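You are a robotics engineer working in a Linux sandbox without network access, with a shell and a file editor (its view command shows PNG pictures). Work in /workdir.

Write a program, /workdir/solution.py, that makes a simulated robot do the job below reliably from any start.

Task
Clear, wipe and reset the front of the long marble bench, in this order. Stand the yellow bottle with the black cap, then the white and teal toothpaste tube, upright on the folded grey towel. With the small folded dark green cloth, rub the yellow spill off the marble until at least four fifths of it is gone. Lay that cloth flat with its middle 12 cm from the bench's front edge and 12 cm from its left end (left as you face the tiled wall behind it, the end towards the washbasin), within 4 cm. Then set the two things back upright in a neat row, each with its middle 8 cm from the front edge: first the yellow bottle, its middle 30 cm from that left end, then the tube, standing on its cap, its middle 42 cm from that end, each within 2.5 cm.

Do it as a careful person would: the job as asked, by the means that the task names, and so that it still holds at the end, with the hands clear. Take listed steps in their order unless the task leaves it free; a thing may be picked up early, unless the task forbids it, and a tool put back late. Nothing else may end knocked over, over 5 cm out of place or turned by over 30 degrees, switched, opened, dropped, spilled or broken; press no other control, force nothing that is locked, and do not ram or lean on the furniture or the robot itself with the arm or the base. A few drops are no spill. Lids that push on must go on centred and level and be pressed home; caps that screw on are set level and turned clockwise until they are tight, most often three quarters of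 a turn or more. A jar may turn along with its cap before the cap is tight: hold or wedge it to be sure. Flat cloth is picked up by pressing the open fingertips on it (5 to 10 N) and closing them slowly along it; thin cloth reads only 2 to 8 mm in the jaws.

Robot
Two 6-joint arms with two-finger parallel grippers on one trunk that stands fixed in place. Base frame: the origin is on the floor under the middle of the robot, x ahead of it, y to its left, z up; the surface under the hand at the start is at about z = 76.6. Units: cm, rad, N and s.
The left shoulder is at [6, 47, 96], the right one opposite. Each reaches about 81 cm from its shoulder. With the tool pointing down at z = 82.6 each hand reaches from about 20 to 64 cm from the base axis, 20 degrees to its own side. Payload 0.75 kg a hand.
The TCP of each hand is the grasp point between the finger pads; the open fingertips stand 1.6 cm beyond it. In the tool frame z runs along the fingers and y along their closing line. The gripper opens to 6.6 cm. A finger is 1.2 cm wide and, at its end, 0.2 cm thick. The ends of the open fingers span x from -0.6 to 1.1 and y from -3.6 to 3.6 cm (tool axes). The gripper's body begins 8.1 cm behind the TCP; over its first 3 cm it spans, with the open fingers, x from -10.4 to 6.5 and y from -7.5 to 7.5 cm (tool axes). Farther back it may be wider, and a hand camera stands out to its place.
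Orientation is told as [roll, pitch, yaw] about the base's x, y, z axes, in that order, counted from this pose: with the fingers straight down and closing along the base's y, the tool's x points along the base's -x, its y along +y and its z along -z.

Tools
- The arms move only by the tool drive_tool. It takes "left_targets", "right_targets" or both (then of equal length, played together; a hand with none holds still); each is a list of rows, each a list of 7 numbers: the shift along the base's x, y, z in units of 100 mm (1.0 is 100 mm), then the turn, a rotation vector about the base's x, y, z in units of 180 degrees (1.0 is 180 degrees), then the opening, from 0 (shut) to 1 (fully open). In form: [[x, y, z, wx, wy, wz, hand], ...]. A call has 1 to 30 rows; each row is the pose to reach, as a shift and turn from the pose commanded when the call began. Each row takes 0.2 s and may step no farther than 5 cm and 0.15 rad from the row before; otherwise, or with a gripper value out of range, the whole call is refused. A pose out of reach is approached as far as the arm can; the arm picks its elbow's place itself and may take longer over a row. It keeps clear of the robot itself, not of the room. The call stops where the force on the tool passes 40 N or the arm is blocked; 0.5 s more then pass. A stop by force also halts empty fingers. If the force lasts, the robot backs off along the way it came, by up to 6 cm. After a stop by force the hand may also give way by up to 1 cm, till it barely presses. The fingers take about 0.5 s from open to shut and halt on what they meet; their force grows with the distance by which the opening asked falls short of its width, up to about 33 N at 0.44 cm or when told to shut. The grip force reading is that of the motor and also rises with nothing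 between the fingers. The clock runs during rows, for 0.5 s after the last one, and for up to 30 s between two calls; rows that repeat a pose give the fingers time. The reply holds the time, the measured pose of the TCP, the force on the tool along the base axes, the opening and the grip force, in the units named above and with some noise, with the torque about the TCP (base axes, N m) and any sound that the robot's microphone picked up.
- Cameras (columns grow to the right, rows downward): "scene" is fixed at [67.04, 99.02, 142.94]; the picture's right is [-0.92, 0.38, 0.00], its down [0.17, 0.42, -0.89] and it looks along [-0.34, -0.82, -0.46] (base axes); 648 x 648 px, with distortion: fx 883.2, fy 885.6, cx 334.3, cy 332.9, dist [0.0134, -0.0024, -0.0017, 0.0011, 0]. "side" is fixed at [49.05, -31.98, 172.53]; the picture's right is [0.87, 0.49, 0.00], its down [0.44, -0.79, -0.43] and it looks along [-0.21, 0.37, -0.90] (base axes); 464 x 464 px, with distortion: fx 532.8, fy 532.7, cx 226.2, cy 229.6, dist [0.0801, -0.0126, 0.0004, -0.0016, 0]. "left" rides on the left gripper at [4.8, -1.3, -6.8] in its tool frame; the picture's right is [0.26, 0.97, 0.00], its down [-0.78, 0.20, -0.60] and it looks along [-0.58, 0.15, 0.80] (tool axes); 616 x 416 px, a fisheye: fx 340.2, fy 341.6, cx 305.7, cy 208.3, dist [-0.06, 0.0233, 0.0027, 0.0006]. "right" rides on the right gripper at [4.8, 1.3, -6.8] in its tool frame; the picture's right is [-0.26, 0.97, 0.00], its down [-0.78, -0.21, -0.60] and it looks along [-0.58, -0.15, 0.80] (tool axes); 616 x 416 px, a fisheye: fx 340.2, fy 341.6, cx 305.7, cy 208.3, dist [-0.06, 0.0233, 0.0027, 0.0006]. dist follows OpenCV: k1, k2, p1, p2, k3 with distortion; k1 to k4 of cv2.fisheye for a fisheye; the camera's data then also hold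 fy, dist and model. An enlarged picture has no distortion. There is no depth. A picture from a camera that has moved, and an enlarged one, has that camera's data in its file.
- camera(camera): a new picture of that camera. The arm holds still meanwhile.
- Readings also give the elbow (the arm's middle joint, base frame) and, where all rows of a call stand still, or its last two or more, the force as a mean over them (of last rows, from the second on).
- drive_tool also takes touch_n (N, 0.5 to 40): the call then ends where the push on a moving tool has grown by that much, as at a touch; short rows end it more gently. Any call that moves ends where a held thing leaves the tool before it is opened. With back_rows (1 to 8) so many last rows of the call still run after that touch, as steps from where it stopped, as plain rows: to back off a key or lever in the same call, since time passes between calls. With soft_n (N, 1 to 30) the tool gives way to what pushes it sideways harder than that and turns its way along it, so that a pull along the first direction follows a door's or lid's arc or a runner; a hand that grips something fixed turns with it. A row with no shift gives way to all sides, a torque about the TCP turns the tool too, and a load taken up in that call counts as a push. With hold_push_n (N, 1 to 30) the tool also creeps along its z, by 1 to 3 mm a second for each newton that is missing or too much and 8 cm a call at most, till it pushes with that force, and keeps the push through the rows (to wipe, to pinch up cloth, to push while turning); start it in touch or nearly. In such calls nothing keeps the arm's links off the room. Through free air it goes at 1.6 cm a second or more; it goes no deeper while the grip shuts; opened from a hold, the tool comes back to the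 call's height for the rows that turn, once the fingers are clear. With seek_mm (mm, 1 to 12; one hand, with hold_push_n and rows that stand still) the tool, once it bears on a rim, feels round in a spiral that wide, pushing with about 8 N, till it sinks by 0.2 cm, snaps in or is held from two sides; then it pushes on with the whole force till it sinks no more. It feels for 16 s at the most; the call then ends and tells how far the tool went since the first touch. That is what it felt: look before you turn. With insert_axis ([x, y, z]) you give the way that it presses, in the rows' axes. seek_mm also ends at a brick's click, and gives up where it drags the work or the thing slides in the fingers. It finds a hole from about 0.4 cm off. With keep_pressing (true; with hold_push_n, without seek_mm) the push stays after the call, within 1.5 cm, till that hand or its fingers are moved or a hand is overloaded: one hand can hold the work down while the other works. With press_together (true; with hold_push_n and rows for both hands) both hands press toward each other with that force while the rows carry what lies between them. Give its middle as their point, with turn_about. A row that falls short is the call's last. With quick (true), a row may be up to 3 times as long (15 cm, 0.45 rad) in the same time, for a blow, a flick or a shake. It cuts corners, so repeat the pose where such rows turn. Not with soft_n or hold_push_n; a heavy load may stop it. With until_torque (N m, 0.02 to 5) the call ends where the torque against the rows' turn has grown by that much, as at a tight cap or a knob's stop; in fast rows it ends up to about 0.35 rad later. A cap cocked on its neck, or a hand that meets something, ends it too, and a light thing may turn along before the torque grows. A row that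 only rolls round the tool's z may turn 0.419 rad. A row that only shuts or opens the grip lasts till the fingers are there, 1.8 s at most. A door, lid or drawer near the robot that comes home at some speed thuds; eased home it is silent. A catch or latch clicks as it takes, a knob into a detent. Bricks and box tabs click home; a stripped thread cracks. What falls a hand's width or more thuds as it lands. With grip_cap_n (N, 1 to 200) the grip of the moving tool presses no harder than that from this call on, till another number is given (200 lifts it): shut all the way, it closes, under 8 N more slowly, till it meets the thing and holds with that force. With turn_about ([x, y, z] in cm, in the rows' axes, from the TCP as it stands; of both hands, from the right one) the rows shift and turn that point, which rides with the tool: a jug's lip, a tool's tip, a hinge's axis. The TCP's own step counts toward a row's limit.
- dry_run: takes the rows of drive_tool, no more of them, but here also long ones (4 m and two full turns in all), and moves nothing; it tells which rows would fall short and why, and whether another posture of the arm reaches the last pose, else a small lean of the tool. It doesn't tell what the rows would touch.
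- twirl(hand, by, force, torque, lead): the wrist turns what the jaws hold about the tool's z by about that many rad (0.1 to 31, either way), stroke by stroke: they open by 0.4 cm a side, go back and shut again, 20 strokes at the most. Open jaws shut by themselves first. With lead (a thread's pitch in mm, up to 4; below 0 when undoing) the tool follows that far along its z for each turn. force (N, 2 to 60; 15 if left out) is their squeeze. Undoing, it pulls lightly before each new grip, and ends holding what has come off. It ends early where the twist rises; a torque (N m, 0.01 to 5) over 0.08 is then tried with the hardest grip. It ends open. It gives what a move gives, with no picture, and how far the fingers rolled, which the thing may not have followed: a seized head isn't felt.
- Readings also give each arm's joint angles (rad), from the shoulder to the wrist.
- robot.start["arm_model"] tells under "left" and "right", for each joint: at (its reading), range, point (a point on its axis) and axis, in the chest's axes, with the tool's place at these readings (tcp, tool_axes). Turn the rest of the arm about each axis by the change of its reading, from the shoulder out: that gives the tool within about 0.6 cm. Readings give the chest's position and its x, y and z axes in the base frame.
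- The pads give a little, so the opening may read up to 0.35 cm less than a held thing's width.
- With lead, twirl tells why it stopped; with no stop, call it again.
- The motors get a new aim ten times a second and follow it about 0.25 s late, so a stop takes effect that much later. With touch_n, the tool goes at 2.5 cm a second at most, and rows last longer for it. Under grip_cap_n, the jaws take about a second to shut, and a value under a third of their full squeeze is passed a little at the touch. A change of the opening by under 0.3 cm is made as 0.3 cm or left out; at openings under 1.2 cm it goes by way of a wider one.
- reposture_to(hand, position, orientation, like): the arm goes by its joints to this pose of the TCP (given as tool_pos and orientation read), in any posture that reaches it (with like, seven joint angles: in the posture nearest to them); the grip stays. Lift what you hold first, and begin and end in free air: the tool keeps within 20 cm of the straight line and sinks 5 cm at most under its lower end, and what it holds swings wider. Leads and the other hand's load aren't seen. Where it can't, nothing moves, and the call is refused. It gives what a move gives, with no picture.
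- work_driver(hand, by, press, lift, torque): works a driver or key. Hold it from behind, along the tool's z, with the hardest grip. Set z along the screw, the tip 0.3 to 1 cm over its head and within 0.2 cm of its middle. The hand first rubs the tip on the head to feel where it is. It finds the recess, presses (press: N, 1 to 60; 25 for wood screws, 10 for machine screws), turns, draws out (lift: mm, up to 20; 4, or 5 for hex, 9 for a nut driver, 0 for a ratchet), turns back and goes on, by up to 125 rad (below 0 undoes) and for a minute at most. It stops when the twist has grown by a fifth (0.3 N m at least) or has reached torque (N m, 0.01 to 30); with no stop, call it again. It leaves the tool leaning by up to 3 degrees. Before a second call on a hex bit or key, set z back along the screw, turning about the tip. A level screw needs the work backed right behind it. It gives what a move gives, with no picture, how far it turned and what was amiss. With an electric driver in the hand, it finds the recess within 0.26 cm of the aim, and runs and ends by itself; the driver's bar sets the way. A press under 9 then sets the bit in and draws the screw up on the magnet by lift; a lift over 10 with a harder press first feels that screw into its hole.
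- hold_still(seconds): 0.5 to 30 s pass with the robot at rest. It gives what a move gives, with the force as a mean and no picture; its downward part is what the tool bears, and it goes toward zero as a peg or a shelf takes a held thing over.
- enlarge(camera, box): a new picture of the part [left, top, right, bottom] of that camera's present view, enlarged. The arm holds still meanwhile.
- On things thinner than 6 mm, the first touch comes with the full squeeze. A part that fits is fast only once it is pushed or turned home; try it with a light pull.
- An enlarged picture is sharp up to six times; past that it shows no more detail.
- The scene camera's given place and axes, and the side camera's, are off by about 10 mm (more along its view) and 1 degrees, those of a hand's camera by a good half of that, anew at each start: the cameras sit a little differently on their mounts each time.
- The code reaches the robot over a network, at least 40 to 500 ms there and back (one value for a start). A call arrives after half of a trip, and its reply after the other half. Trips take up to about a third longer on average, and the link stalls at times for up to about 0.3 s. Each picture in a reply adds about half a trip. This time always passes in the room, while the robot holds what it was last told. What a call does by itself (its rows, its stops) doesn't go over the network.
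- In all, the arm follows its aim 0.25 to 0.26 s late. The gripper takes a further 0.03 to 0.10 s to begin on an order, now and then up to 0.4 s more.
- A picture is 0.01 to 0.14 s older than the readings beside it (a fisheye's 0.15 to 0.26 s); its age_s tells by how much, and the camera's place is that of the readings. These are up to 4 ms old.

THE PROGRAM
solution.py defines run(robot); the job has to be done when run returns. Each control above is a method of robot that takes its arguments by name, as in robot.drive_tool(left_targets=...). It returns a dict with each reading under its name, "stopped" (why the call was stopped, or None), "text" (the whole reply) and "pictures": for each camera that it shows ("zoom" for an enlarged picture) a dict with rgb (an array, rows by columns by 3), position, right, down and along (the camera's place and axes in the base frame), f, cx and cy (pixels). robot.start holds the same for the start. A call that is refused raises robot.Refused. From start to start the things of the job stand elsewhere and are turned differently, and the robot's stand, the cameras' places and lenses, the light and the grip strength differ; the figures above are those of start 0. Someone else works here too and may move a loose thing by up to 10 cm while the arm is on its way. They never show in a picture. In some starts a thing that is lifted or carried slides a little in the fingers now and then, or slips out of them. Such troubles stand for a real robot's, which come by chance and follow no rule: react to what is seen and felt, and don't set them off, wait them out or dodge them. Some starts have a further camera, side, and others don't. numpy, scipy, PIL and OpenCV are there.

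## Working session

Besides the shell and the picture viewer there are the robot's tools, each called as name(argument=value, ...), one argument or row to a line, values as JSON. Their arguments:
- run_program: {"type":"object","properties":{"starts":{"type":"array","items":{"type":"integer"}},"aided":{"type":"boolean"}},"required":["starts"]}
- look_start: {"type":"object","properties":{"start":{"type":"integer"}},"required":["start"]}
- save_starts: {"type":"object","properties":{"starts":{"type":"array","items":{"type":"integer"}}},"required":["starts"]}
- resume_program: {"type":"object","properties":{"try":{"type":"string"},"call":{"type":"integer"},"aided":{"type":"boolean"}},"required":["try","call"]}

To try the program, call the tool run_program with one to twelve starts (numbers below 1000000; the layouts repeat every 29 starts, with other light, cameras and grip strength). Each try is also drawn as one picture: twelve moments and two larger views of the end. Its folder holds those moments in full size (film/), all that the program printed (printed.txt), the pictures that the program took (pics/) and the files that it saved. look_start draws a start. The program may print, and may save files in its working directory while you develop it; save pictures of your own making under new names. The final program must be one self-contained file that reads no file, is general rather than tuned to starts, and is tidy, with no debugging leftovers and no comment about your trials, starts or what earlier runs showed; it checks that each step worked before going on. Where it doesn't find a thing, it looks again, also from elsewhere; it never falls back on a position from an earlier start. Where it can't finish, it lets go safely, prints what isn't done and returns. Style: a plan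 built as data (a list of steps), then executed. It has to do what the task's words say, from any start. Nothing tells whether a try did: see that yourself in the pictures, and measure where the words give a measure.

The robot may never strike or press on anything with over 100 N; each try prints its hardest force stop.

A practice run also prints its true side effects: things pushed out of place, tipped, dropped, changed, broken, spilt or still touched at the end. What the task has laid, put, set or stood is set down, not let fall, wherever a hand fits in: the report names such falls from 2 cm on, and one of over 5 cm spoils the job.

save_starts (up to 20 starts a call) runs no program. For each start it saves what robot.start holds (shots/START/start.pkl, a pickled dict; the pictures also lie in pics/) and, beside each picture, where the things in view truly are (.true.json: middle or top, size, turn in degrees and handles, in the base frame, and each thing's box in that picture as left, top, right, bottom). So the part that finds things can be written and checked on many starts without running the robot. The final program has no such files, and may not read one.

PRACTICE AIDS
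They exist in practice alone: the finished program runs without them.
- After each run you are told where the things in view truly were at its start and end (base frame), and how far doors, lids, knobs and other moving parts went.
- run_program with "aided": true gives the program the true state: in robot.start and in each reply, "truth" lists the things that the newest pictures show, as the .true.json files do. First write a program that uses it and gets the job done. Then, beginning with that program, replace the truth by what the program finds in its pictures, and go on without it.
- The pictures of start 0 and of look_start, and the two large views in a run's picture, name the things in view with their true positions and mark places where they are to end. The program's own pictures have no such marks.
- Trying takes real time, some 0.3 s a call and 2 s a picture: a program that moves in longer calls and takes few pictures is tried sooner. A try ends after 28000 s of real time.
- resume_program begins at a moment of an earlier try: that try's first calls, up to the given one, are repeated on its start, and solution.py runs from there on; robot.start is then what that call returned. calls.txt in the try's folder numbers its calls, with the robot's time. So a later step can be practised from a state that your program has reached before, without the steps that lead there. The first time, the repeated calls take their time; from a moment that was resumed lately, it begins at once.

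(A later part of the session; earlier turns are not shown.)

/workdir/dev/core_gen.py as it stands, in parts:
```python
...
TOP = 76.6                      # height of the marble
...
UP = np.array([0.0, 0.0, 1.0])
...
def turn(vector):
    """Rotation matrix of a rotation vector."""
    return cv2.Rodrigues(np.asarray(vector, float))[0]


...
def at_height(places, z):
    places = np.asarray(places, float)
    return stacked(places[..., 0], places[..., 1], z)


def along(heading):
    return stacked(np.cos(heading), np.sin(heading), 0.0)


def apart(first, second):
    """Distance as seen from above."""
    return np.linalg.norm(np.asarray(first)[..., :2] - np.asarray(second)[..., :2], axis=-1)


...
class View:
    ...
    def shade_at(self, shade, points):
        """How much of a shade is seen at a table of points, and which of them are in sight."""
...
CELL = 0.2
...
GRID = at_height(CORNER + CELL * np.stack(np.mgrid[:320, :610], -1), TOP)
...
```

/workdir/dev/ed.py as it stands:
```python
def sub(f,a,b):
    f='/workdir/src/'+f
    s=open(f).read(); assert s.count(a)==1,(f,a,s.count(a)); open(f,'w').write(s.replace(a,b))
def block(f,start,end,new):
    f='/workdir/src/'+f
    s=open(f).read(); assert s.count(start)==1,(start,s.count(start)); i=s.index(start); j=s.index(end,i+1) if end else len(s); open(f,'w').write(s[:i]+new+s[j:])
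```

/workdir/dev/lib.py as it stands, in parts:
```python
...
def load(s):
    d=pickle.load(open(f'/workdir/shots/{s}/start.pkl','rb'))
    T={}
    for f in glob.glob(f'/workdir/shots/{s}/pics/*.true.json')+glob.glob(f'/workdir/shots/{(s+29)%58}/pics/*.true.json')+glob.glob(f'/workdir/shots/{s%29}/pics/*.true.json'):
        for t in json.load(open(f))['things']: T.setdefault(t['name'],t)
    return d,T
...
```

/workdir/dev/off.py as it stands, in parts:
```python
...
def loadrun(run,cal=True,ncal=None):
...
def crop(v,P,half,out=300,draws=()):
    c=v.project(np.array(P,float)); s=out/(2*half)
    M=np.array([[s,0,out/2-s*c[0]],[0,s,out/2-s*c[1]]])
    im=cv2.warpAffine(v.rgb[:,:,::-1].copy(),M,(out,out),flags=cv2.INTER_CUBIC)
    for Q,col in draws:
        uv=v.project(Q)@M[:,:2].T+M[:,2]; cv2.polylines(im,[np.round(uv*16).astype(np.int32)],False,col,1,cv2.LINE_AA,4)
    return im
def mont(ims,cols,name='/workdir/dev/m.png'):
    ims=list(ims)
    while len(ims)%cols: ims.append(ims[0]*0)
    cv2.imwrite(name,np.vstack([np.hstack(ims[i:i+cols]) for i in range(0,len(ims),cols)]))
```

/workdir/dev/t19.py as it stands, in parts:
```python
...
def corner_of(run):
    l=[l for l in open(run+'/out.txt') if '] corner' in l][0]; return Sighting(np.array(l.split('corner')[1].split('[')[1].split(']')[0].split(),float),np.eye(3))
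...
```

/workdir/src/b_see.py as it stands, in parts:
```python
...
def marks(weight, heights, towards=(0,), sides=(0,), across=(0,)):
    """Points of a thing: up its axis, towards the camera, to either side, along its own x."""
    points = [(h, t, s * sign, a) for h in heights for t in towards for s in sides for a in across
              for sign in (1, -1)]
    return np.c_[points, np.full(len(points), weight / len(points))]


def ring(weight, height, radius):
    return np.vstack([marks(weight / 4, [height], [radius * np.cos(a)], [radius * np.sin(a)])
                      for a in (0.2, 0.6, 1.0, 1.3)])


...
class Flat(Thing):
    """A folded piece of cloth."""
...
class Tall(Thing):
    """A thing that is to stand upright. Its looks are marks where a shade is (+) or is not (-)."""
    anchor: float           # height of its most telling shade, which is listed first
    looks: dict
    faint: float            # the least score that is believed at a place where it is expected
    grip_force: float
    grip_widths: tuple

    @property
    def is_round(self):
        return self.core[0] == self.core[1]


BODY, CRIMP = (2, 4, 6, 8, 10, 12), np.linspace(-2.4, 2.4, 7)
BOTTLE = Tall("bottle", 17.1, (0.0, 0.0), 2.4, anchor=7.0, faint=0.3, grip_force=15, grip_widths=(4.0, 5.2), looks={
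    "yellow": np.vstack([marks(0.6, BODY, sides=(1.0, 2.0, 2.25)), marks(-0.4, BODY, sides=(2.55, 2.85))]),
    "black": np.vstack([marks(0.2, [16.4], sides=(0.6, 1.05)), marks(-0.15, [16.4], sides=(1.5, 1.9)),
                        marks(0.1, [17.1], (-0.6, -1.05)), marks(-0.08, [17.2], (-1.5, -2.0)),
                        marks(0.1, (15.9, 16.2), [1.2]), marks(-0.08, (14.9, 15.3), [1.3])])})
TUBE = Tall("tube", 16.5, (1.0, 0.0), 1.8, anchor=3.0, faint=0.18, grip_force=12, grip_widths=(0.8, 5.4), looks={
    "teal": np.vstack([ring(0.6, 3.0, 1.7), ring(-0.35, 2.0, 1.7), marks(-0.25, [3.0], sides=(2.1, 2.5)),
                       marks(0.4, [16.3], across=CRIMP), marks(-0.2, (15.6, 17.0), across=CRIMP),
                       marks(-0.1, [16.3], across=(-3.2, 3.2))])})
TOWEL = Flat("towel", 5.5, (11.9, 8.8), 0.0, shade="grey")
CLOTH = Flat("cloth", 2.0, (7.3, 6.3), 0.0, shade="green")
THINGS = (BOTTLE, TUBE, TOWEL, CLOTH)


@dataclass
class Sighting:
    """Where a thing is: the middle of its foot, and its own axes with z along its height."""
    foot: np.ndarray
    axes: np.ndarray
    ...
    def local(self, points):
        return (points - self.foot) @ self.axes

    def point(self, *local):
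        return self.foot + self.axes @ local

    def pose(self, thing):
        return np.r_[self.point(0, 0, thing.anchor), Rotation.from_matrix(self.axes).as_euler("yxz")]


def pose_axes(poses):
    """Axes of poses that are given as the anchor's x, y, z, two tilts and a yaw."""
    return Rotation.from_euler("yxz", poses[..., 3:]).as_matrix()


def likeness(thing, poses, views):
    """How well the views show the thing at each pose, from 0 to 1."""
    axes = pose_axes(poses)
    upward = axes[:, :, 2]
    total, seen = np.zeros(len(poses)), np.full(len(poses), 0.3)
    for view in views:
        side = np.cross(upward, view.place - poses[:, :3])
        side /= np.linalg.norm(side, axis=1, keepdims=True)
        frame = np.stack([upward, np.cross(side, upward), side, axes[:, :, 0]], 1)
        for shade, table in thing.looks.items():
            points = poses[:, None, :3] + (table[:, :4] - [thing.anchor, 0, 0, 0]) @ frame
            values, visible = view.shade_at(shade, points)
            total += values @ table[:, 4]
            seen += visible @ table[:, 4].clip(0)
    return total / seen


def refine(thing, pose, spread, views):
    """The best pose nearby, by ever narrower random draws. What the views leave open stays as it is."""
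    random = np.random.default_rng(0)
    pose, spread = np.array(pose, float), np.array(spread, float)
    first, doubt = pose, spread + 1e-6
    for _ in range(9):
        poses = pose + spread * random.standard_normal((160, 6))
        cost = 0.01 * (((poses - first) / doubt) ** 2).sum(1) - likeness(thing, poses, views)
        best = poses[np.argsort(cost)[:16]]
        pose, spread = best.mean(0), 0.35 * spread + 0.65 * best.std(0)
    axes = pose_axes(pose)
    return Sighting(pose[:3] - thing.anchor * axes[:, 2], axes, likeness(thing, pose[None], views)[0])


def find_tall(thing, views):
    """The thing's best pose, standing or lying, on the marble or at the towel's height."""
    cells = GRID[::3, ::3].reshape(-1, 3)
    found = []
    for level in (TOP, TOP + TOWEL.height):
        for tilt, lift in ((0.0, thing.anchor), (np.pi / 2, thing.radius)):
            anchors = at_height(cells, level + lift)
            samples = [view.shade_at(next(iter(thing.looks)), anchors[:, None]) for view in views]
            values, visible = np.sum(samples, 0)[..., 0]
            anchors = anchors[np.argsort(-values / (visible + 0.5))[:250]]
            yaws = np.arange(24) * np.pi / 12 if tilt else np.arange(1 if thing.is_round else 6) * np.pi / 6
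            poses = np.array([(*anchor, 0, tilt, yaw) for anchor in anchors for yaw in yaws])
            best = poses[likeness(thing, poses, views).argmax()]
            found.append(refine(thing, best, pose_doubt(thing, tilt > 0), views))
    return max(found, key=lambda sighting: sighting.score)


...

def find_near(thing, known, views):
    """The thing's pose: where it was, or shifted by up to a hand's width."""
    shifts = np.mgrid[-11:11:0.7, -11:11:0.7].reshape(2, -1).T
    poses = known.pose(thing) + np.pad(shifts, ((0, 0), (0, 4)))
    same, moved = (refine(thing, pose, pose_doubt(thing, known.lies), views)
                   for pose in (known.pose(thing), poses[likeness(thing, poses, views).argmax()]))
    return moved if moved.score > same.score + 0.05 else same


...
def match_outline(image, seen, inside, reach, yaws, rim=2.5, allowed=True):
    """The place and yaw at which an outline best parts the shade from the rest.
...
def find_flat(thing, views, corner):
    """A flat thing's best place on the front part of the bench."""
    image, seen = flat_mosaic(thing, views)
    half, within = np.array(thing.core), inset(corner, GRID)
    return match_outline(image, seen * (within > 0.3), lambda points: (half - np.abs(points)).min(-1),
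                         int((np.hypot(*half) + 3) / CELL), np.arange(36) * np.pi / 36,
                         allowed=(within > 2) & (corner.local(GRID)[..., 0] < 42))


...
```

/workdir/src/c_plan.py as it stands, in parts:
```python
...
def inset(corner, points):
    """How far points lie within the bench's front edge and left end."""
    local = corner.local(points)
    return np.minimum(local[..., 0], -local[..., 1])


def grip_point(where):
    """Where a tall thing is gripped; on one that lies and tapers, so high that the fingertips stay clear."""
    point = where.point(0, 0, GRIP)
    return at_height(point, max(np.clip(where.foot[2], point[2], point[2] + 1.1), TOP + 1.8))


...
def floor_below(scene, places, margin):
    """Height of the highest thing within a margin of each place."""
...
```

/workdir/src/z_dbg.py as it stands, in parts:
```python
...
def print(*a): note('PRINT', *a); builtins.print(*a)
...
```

View /workdir/dev/m.png

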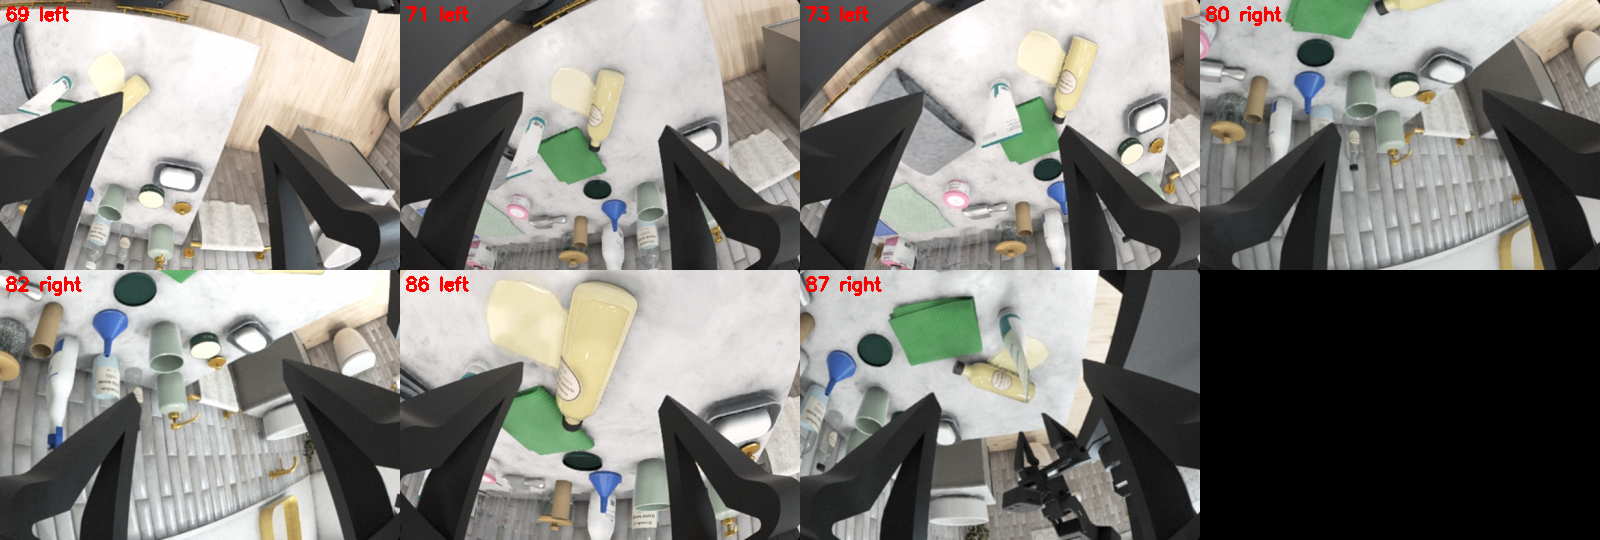

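```bash
cd /workdir && cat dev/t19.py; python - <<'E'
import pickle
log=pickle.load(open('runs/014_start20/log.pkl','rb'))
for i in (73,86):
  for t in log[i][2]['truth']:
    if 'bottle' in t['name'] or 'tube' in t['name']: print(i,{k:v for k,v in t.items()})
E
grep -vE "down|other|found (towel|cloth)|=====|spill|corner|calib" runs/014_start17/out.txt | awk -F'[][ ]' '$2>=272' | cut -c1-170 | sed -E 's/truth@[0-9]+ //; s/hands.*//' | head -42
```

```text
import sys,re; sys.path.insert(0,'dev')
from off import *
NAMES = {'bottle': 'hand wash bottle', 'tube': 'toothpaste tube','towel':'folded hand towel','cloth':'folded cleaning cloth'}
def corner_of(run):
    l=[l for l in open(run+'/out.txt') if '] corner' in l][0]; return Sighting(np.array(l.split('corner')[1].split('[')[1].split(']')[0].split(),float),np.eye(3))
if __name__=='__main__':
  for run in sys.argv[1:]:
    log,arms,views=loadrun(run); corner=corner_of(run); T={}
    for v in views[:22]: T.update(v.truth)
    out=[]
    for th in (TOWEL,CLOTH):
        w=find_flat(th,views[:22],corner); t=T[NAMES[th.name]]; out.append(f"{th.name} {(w.foot-t['centre'])[:2].round(1)} {np.degrees(wrap(w.yaw-np.radians(t['yaw']),np.pi)):.0f} s{w.score:.2f}")
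    print(run,*out); vs=views[22:]; H=[];C=[];W=[];L=[]
    for k,(a,b) in enumerate(zip(vs,vs[1:])):
        T.update(a.truth)
        if b.i!=a.i+1:
            place=a.arm.true_pose(a.joints)[0]
            if a.width>6 and place[2]<92:
                w=find_flat(CLOTH,[a],corner); L.append(f"{(w.foot-T[NAMES['cloth']]['centre'])[:2].round(1)}s{w.score:.2f}")
            continue
        T.update(b.truth)
        if a.width<5.5:
            thing=BOTTLE if a.width>4.2 else TUBE; t=T[NAMES[thing.name]]
            place,axes=a.arm.true_pose(a.joints); heading=np.arctan2(-axes[0,1],axes[1,1])
            w=find_held(thing,np.r_[place,heading,0],heading,[a,b]); H.append(f"{thing.name[0]}{w.foot[2]-t['foot_top_z'][0]:.1f},{np.degrees(np.arcsin(w.axes[:,2]@along(heading))):.0f},{w.score:.2f}")
            if place[2]>93:
                image,seen=flat_mosaic(TOWEL,[b]); m=apart(GRID,place)<3; W.append(f"{((1-image)*seen)[m].mean():.2f}/{seen[m].mean():.2f}")
        else:
            for th in (BOTTLE,TUBE):
                t=T[NAMES[th.name]]; known=Sighting(at_height(t['centre'],t['foot_top_z'][0]),turn(np.radians(t['yaw'])*UP))
                w=find_near(th,known,[a,b]); C.append(f"{th.name[0]}{apart(w.foot,known.foot):.1f},{w.score:.2f}")
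    print('  held',*H); print('  spot',*W); print('  near',*C); print('  cloth',*L)
73 {'name': 'hand wash bottle', 'centre': [42.3, 16.4, 79.0], 'size': [4.8, 4.8, 16.8], 'yaw': -127.0, 'tilt': 90, 'foot_top_z': [75.7, 82.3]}
73 {'name': 'toothpaste tube', 'centre': [38.8, 3.6, 84.8], 'size': [5.6, 3.6, 16.5], 'yaw': 88.0, 'tilt': 0, 'foot_top_z': [76.6, 93.1]}
73 {'name': 'bottle cap', 'centre': [48.7, 11.6, 79.0], 'size': [2.5, 2.4, 1.4], 'yaw': -127.0, 'tilt': 90, 'foot_top_z': [77.3, 80.7]}
86 {'name': 'hand wash bottle', 'centre': [42.3, 16.4, 79.0], 'size': [4.8, 4.8, 16.8], 'yaw': -127.0, 'tilt': 90, 'foot_top_z': [75.7, 82.3]}
86 {'name': 'toothpaste tube', 'centre': [38.8, 3.6, 84.8], 'size': [5.6, 3.6, 16.5], 'yaw': 88.0, 'tilt': 0, 'foot_top_z': [76.6, 93.1]}
86 {'name': 'bottle cap', 'centre': [48.7, 11.6, 79.0], 'size': [2.5, 2.4, 1.4], 'yaw': -127.0, 'tilt': 90, 'foot_top_z': [77.3, 80.7]}
[272 566s] found bottle [39.52 36.64 79.12] yaw -22 tilt 91 s 0.73 | err [-0.26  0.37 -0.07] yaw -23.0 tilt 90
[272 566s] raise left True [35.39 26.56 79.12 -1.96 -0.52] [35.   26.   87.5  -1.94  1.07] 17 0.9060933035987365
[277 576s] confirm bottle [39.43 36.48 78.91] yaw -23 tilt 90 s 0.72 | err [-0.39  0.23 -0.1 ] yaw -23.0 tilt 90
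[281 581s] PRINT Trying to stand the bottle on the towel: a move was refused: row 1 steps farther than a row can; nothing moved.
[295 609s] found bottle [39.52 36.53 78.87] yaw -23 tilt 90 s 0.73 | err [-0.33  0.28 -0.09] yaw -23.0 tilt 90
[295 609s] found tube [41.69  2.23 76.6 ] yaw 38 tilt 0 s 0.57 | err [-0.41  0.23  0.05] yaw 38.0 tilt 0
[304 635s] found bottle [39.55 36.44 78.75] yaw -23 tilt 89 s 0.76 | err [-0.3   0.19 -0.15] yaw -23.0 tilt 90
[304 635s] raise left True [35.34 26.38 78.88 -1.97 -0.52] [35.   26.   87.5  -1.94  1.04] 17 0.79872213843349
[309 647s] confirm bottle [39.32 36.43 78.97] yaw -22 tilt 90 s 0.63 | err [-0.41  0.14 -0.03] yaw -23.0 tilt 90
[313 656s] held bottle left [35.19 26.2  78.84 -1.97 -0.52] w 4.52 | fwd/side/up [-2.67  0.4   0.16] tilt 90 foot 75.7
[324 675s] held bottle left [34.97 26.01 90.54 -1.94  1.04] w 4.35 | fwd/side/up [ 1.06  0.33 -2.34] tilt 65 foot 81.7
[324 675s] in hand bottle [31.96 18.26 83.89] yaw -21 tilt 52 s 0.44 | err [-0.65 -0.46  0.9 ] yaw -56.0 tilt 65
[328 682s] held bottle left [35.22 25.94 90.25 -1.94  0.13] w 4.35 | fwd/side/up [-1.18  0.38 -2.35] tilt 13 foot 79.0
[328 682s] in hand bottle [33.84 21.91 80.5 ] yaw -21 tilt 24 s 0.47 | err [-0.99 -1.75  0.26] yaw -79.0 tilt 13
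[332 686s] held bottle left [35.   25.91 90.37 -1.94 -0.3 ] w 4.35 | fwd/side/up [-2.07  0.38 -1.67] tilt 12 foot 79.9
[332 686s] in hand bottle [35.37 26.11 80.2 ] yaw -21 tilt 0 s 0.42 | err [-0.78 -1.57 -0.1 ] yaw -79.0 tilt 12
[339 699s]    TEXT ['stopped in row 3 (left hand): the held thing left the tool; the commanded pose is now the measured one']
[339 699s] PRINT Trying to stand the bottle on the towel: the load slipped out of the left hand.
[356 734s] found bottle [36.6  29.12 76.6 ] yaw 0 tilt 0 s 0.54 | err [-0.4   0.22  0.  ] yaw -85.0 tilt 0
[356 734s] found tube [41.7   2.17 76.6 ] yaw 38 tilt 0 s 0.56 | err [-0.4   0.17  0.05] yaw 38.0 tilt 0
[356 734s] leg bottle left [36.6  29.12 87.5  -0.53  0.35] [34.    6.   87.5  -0.97  0.35] [2.57 0.93]
[361 753s] confirm bottle [36.66 29.01 76.6 ] yaw 0 tilt 0 s 0.54 | err [-0.34  0.11  0.  ] yaw -85.0 tilt 0
[366 763s] held bottle left [36.59 29.11 87.39 -0.54  0.34] w 4.66 | fwd/side/up [ 0.5   0.16 -2.39] tilt 0 foot 76.6
[370 766s] held bottle left [36.64 29.06 90.56 -0.53  0.35] w 4.66 | fwd/side/up [ 0.65  0.2  -2.36] tilt 3 foot 79.6
[370 766s] in hand bottle [36.98 28.9  79.11] yaw 60 tilt 1 s 0.47 | err [-0.4   0.08 -0.69] yaw -85.0 tilt 3
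[375 773s] held bottle left [34.06  6.   90.71 -0.97  0.35] w 4.66 | fwd/side/up [ 0.49  0.19 -2.41] tilt 3 foot 79.7
[375 773s] in hand bottle [34.19  5.75 79.19] yaw 34 tilt 0 s 0.44 | err [-0.26  0.1  -0.71] yaw -110.0 tilt 3
[383 785s] held bottle left [34.14  5.81 87.38 -0.97  0.37] w 4.66 | fwd/side/up [ 0.43  0.27 -2.38] tilt 0 foot 76.6
[388 792s] confirm bottle [34.33  5.67 76.6 ] yaw 34 tilt 0 s 0.61 | err [-0.27  0.07  0.  ] yaw -110.0 tilt 0
[388 792s] leg bottle right [34.33  5.67 87.5   0.16  0.61] [ 50.28 -42.17  93.    -0.15   0.61] [0.74 1.95]
[393 802s] confirm bottle [34.25  5.76 76.6 ] yaw 34 tilt 0 s 0.57 | err [-0.35  0.16  0.  ] yaw -110.0 tilt 0
[401 816s] held bottle right [34.22  5.86 87.55  0.16  0.61] w 4.69 | fwd/side/up [ 0.35 -0.21 -2.55] tilt 1 foot 76.6
[405 819s] held bottle right [34.29  6.14 90.56  0.16  0.61] w 4.69 | fwd/side/up [ 0.3  -0.09 -2.46] tilt 1 foot 79.7
[405 819s] in hand bottle [34.11  6.23 79.34] yaw 99 tilt 0 s 0.55 | err [-0.47  0.1  -0.36] yaw -110.0 tilt 1
[414 835s] held bottle right [ 50.02 -42.25  97.13  -0.15   0.63] w 4.69 | fwd/side/up [ 0.58  0.03 -2.43] tilt 1 foot 86.2
[414 835s] in hand bottle [ 49.99 -42.01  86.06] yaw 81 tilt 0 s 0.40 | err [-0.57  0.26 -0.24] yaw -127.0 tilt 1
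[420 845s] held bottle right [ 50.55 -42.19  92.97  -0.16   0.63] w 4.69 | fwd/side/up [ 0.57 -0.13 -2.47] tilt 1 foot 82.1
[425 851s] confirm bottle [ 50.62 -42.21  82.1 ] yaw 81 tilt 0 s 0.50 | err [-0.38  0.19 -0.  ] yaw -128.0 tilt 0
[425 851s] leg tube right [41.7   2.17 87.5   0.68  0.44] [ 46.52 -31.83  93.    -0.03   0.44] [2.13 2.93]
[430 861s] confirm tube [41.87  2.23 76.6 ] yaw 40 tilt 0 s 0.54 | err [-0.23  0.23  0.05] yaw 38.0 tilt 0
[434 872s] held tube right [42.    2.22 87.4   0.68  0.44] w 2.07 | fwd/side/up [-0.06 -0.23 -2.5 ] tilt 0 foot 76.6
[439 883s] TOPPLE tube [ 45.47 -23.14  94.74   0.15   0.04] -0.4
```

```bash
cd /workdir && cat > dev/sets.py <<'E'
# caches the sets of views on which tall things were searched, with the truth
import sys,re; sys.path.insert(0,'/workdir/dev')
from off import *
from t19 import corner_of
NAMES = {'bottle': 'hand wash bottle', 'tube': 'toothpaste tube','towel':'folded hand towel','cloth':'folded cleaning cloth'}
def sets(run):
    log,arms,views=loadrun(run); corner=corner_of(run)
    lines=[(int(l[1:].split()[0]),l) for l in open(run+'/out.txt') if l[0]=='[']
    idx=sorted({i for i,l in lines}); seen=set(); T={}; k=0
    for i in sorted({i for i,l in lines if '] found' in l}):
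        prev=max([j for j in idx if j<i]+[-1]); vs=[v for v in views if prev<v.i<=i]
        while k<=i:
            T.update({t['name']:t for t in log[k][2].get('truth',[])}); k+=1
        key=(len(vs),str(T[NAMES['bottle']]['centre']),str(T[NAMES['tube']]['centre']))
        if key in seen or not vs: continue
        seen.add(key)
        flats={th:Sighting(at_height(T[NAMES[th.name]]['centre'],TOP),turn(np.radians(T[NAMES[th.name]]['yaw'])*UP)) for th in (TOWEL,CLOTH)}
        yield i,vs,dict(T),corner,flats
def judge(th,w,T):
    t=T[NAMES[th.name]]; e=w.point(0,0,t['size'][2]/2)-t['centre']; s=''
    if th is BOTTLE and np.linalg.norm(np.array(T['bottle cap']['centre'])-t['centre'])<8.5 and np.linalg.norm(w.point(0,0,16.4)-T['bottle cap']['centre'])>5: s='!END'
    return np.linalg.norm(e),f"{th.name[0]}{'L' if t['tilt']>30 else ''}{t['tilt'] if t['tilt']>100 else ''} e{np.linalg.norm(e[:2]):.1f},{e[2]:.1f} t{np.degrees(w.tilt)-t['tilt']:.0f} s{w.score:.2f}{s}"
if __name__=='__main__':
  for run in sys.argv[1:]:
    print(run)
    for i,vs,T,corner,flats in sets(run):
        t0=time.time(); out=[]
        for th in (BOTTLE,TUBE):
            w=find_tall(th,vs,flats,corner); out.append(judge(th,w,T)[1]+' '+str(parts(th,w.pose(th)[None],vs)[:,0].round(2)))
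        print('  ',i,len(vs),*out,'%.0fs'%(time.time()-t0))
E
python - <<'E'
import sys; sys.path.insert(0,'/workdir/dev')
from ed import *
block('b_see.py','    """A thing that is to stand upright.','TOWEL = Flat(','''    """A thing that is to stand upright.

    It is known by two features, each a shade and marks where that is (+) or is not (-).
    """
    anchor: float           # height of the first feature
    features: tuple
    faint: float            # the least score that is believed at a place where the thing is expected
    lying_tilt: float
    grip_force: float
    grip_widths: tuple

    @property
    def is_round(self):
        return self.core[0] == self.core[1]


BODY, CRIMP = (2, 4, 6, 8, 10, 12), np.linspace(-2.4, 2.4, 7)
BOTTLE = Tall(
    "bottle", 17.1, (0.0, 0.0), 2.4, anchor=7.0, faint=0.3, lying_tilt=1.57, grip_force=15, grip_widths=(4.0, 5.2),
    features=(
        ("yellow", np.vstack([marks(0.6, BODY, sides=(1.0, 2.0, 2.25)), marks(-0.4, BODY, sides=(2.55, 2.85))])),
        ("black", np.vstack([marks(0.2, [16.4], sides=(0.6, 1.05)), marks(-0.15, [16.4], sides=(1.5, 1.9)),
                             marks(0.1, [17.1], (-0.6, -1.05)), marks(-0.08, [17.2], (-1.5, -2.0)),
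                             marks(0.1, (15.9, 16.2), [1.2]), marks(-0.08, (14.9, 15.3), [1.3])]))))
TUBE = Tall(
    "tube", 16.5, (1.0, 0.0), 1.8, anchor=3.0, faint=0.18, lying_tilt=1.67, grip_force=12, grip_widths=(0.8, 5.4),
    features=(
        ("teal", np.vstack([ring(0.6, 3.0, 1.7), ring(-0.35, 2.0, 1.7), marks(-0.25, [3.0], sides=(2.1, 2.5))])),
        ("teal", np.vstack([marks(0.4, [16.3], across=CRIMP), marks(-0.2, (15.6, 17.0), across=CRIMP),
                            marks(-0.1, [16.3], across=(-3.2, 3.2))]))))
''')
block('b_see.py','def likeness(','def refine(','''def evidence(thing, poses, views):
    """For each feature of the thing at each pose: what the views show of it, and how much is in sight."""
    axes = pose_axes(poses)
    upward, sums = axes[:, :, 2], np.zeros((2, len(thing.features), len(poses)))
    for view in views:
        side = np.cross(upward, view.place - poses[:, :3])
        side /= np.linalg.norm(side, axis=1, keepdims=True)
        frame = np.stack([upward, np.cross(side, upward), side, axes[:, :, 0]], 1)
        for index, (shade, table) in enumerate(thing.features):
            points = poses[:, None, :3] + (table[:, :4] - [thing.anchor, 0, 0, 0]) @ frame
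            values, visible = view.shade_at(shade, points)
            sums[:, index] += values @ table[:, 4], visible @ table[:, 4].clip(0)
    return sums


def likeness(thing, poses, views):
    """How well the views show the thing at each pose, from 0 to 1."""
    shown, seen = evidence(thing, poses, views).sum(1)
    return shown / (seen + 0.3)


def parts(thing, poses, views):
    shown, seen = evidence(thing, poses, views)
    return shown / (seen + 0.15)


''')
block('b_see.py','def find_tall(','def find_near(','''def lying_poses(thing, places, flats):
    """Poses of a thing that lies at these places, any way round, with each end on what is below it."""
    places, yaws = np.repeat(places, 30, 0), np.tile(np.arange(30) * np.pi / 15, len(places))
    first, last = (floor_below(flats, places + (height - thing.anchor) * along(yaws - np.pi / 2), 0.0)
                   for height in (2.0, 14.0))
    rise = (last - first) / 12
    anchors = at_height(places, first + rise * (thing.anchor - 2.0) + thing.radius)
    return np.c_[anchors, 0 * yaws, thing.lying_tilt - np.arcsin(rise), yaws]


def find_tall(thing, views, flats, corner):
    """The thing's best pose on the front part of the bench, standing or else lying."""
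    cells = GRID[::3, ::3][in_front(corner, GRID[::3, ::3], 0.0)]
    cells, found = at_height(cells, floor_below(flats, cells, 0.0)), []
    for lies in (False, True):
        anchors = cells + (thing.radius if lies else thing.anchor) * UP
        values, visible = np.sum([view.shade_at(thing.features[0][0], anchors[:, None]) for view in views], 0)[..., 0]
        anchors = anchors[np.argsort(-values / (visible + 0.5))[:500]]
        poses = (lying_poses(thing, anchors, flats) if lies else
                 np.array([(*anchor, 0, 0, yaw * np.pi / 8) for anchor in anchors
                           for yaw in range(1 if thing.is_round else 8)]))
        scores = likeness(thing, poses, views)
        for _ in range(4):
            best = poses[scores.argmax()]
            scores[(apart(poses, best) < 4) & (np.cos(poses[:, 5] - best[5]) > 0.7)] = -1
            where = refine(thing, best, pose_doubt(thing, lies), views)
            where.score = np.sqrt(parts(thing, where.pose(thing)[None], views).clip(0).prod())
            found.append(where)
    return max(found, key=lambda sighting: sighting.score)


def pose_doubt(thing, lies):
    """How far a first guess at a pose may be off."""
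    return [0.8, 0.8, 0.4, 0, 0.08, 0.15] if lies else [0.5, 0.5, 0, 0, 0, 0 if thing.is_round else 0.4]


''')
sub('b_see.py','''    half, within = np.array(thing.core), inset(corner, GRID)
    return match_outline(image, seen * (within > 0.3), lambda points: (half - np.abs(points)).min(-1),
                         int((np.hypot(*half) + 3) / CELL), np.arange(36) * np.pi / 36,
                         allowed=(within > 2) & (corner.local(GRID)[..., 0] < 42))
''','''    half = np.array(thing.core)
    return match_outline(image, seen * (inset(corner, GRID) > 0.3), lambda points: (half - np.abs(points)).min(-1),
                         int((np.hypot(*half) + 3) / CELL), np.arange(36) * np.pi / 36,
                         allowed=in_front(corner, GRID, 2.0))
''')
sub('c_plan.py','''def grip_point(where):''','''def in_front(corner, points, margin):
    """Whether points lie on the front part of the bench, so far from its edges."""
    return (inset(corner, points) > margin) & (corner.local(points)[..., 0] < 42)


def grip_point(where):''')
E
timeout 550 python dev/sets.py runs/014_start{15,17,19,20}
```

```text
runs/014_start15
   44 22 b e0.1,0.0 t0 s0.71 [0.69 0.72] t e0.2,0.0 t0 s0.66 [0.6  0.72] 11s
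   74 6 bL e0.4,0.0 t2 s0.49 [0.36 0.66] t e0.2,0.0 t0 s0.55 [0.52 0.58] 3s
   83 4 bL e0.4,-0.0 t-1 s0.55 [0.45 0.67] t e0.1,0.0 t0 s0.65 [0.61 0.68] 2s
runs/014_start17
   44 22 b e0.4,0.0 t0 s0.69 [0.67 0.71] t e0.4,0.0 t0 s0.67 [0.67 0.68] 10s
   73 6 bL e2.0,0.2 t-2 s0.33 [0.36 0.3 ] t e0.4,0.0 t0 s0.51 [0.57 0.46] 3s
   82 4 bL e8.3,0.2 t2 s0.26 [0.22 0.31] t e1.0,0.0 t0 s0.24 [0.7  0.08] 2s
   172 6 bL180 e58.9,-0.3 t-180 s0.19!END [0.15 0.24] t e0.4,0.0 t0 s0.46 [0.47 0.46] 3s
   223 6 bL e0.4,-0.1 t1 s0.56 [0.48 0.65] t e0.4,0.0 t0 s0.51 [0.59 0.45] 3s
   232 4 bL e0.4,0.0 t0 s0.56 [0.45 0.7 ] t e0.4,0.0 t0 s0.57 [0.61 0.53] 2s
   272 4 bL e0.4,-0.1 t1 s0.73 [0.75 0.7 ] t e0.4,0.0 t0 s0.66 [0.64 0.67] 2s
   295 6 bL e0.4,-0.1 t-0 s0.71 [0.8  0.63] t e0.5,0.0 t0 s0.54 [0.63 0.46] 3s
   356 6 b e0.5,0.0 t0 s0.54 [0.54 0.54] t e0.4,0.0 t0 s0.52 [0.61 0.45] 3s
   456 6 b e0.5,-0.0 t0 s0.47 [0.43 0.51] tL e0.7,-0.5 t5 s0.16 [0.92 0.03] 4s
   465 4 b e17.3,-11.5 t91 s0.22!END [0.1  0.51] tL e30.7,5.9 t-86 s0.02 [0.05 0.01] 3s
runs/014_start19
   44 22 b e0.2,0.0 t0 s0.72 [0.74 0.69] t e0.4,0.0 t0 s0.50 [0.63 0.41] 11s
   72 6 bL e0.3,-0.0 t-2 s0.52 [0.62 0.43] t e0.3,0.0 t0 s0.52 [0.58 0.47] 3s
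   81 4 bL e0.2,-0.2 t-1 s0.65 [0.69 0.6 ] t e0.5,0.0 t0 s0.44 [0.6  0.32] 2s
   215 6 b e0.6,-0.0 t0 s0.52 [0.51 0.53] tL e0.4,0.0 t0 s0.45 [0.91 0.22] 3s
   224 4 b e49.5,-5.5 t0 s0.12!END [0.14 0.1 ] tL e2.6,7.1 t-96 s0.00 [0.6 0. ] 2s
runs/014_start20
   44 22 b e0.2,0.0 t0 s0.67 [0.64 0.7 ] t e0.2,0.0 t0 s0.67 [0.67 0.66] 8s
   73 6 bL e0.2,-0.0 t-1 s0.47 [0.49 0.45] t e0.2,0.0 t0 s0.68 [0.61 0.76] 2s
   82 4 bL e1.6,0.1 t0 s0.33 [0.16 0.68] t e0.2,0.0 t0 s0.00 [0.74 0.  ] 2s
   191 6 bL180 e2.6,-9.3 t-61 s0.28!END [0.18 0.44] t e0.2,0.0 t0 s0.67 [0.61 0.74] 2s
```

```bash
cd /workdir && cat > dev/t25.py <<'E'
import sys; sys.path.insert(0,'/workdir/dev')
from sets import *
ims=[]
for spec in sys.argv[1:]:
    run,idx,name=spec.split(':'); th=BOTTLE if name=='b' else TUBE
    for i,vs,T,corner,flats in sets('runs/'+run):
        if i!=int(idx): continue
        w=find_tall(th,vs,flats,corner); c=np.array(T[NAMES[th.name]]['centre'])
        ax=np.array([w.point(0,0,0),w.point(0,0,th.height)]); cr=np.array([w.point(x,0,16.3) for x in (-2.6,2.6)])
        for v in (vs+vs)[:6]:
            ims.append(crop(v,c,max(30,3800/np.linalg.norm(c-v.place)),260,[(ax,(0,0,255)),(cr,(255,0,255))]))
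        break
mont(ims,6)
E
python dev/t25.py 014_start17:73:b 014_start17:456:t 014_start19:215:t 014_start18:168:t
```

```text
(no output)
```

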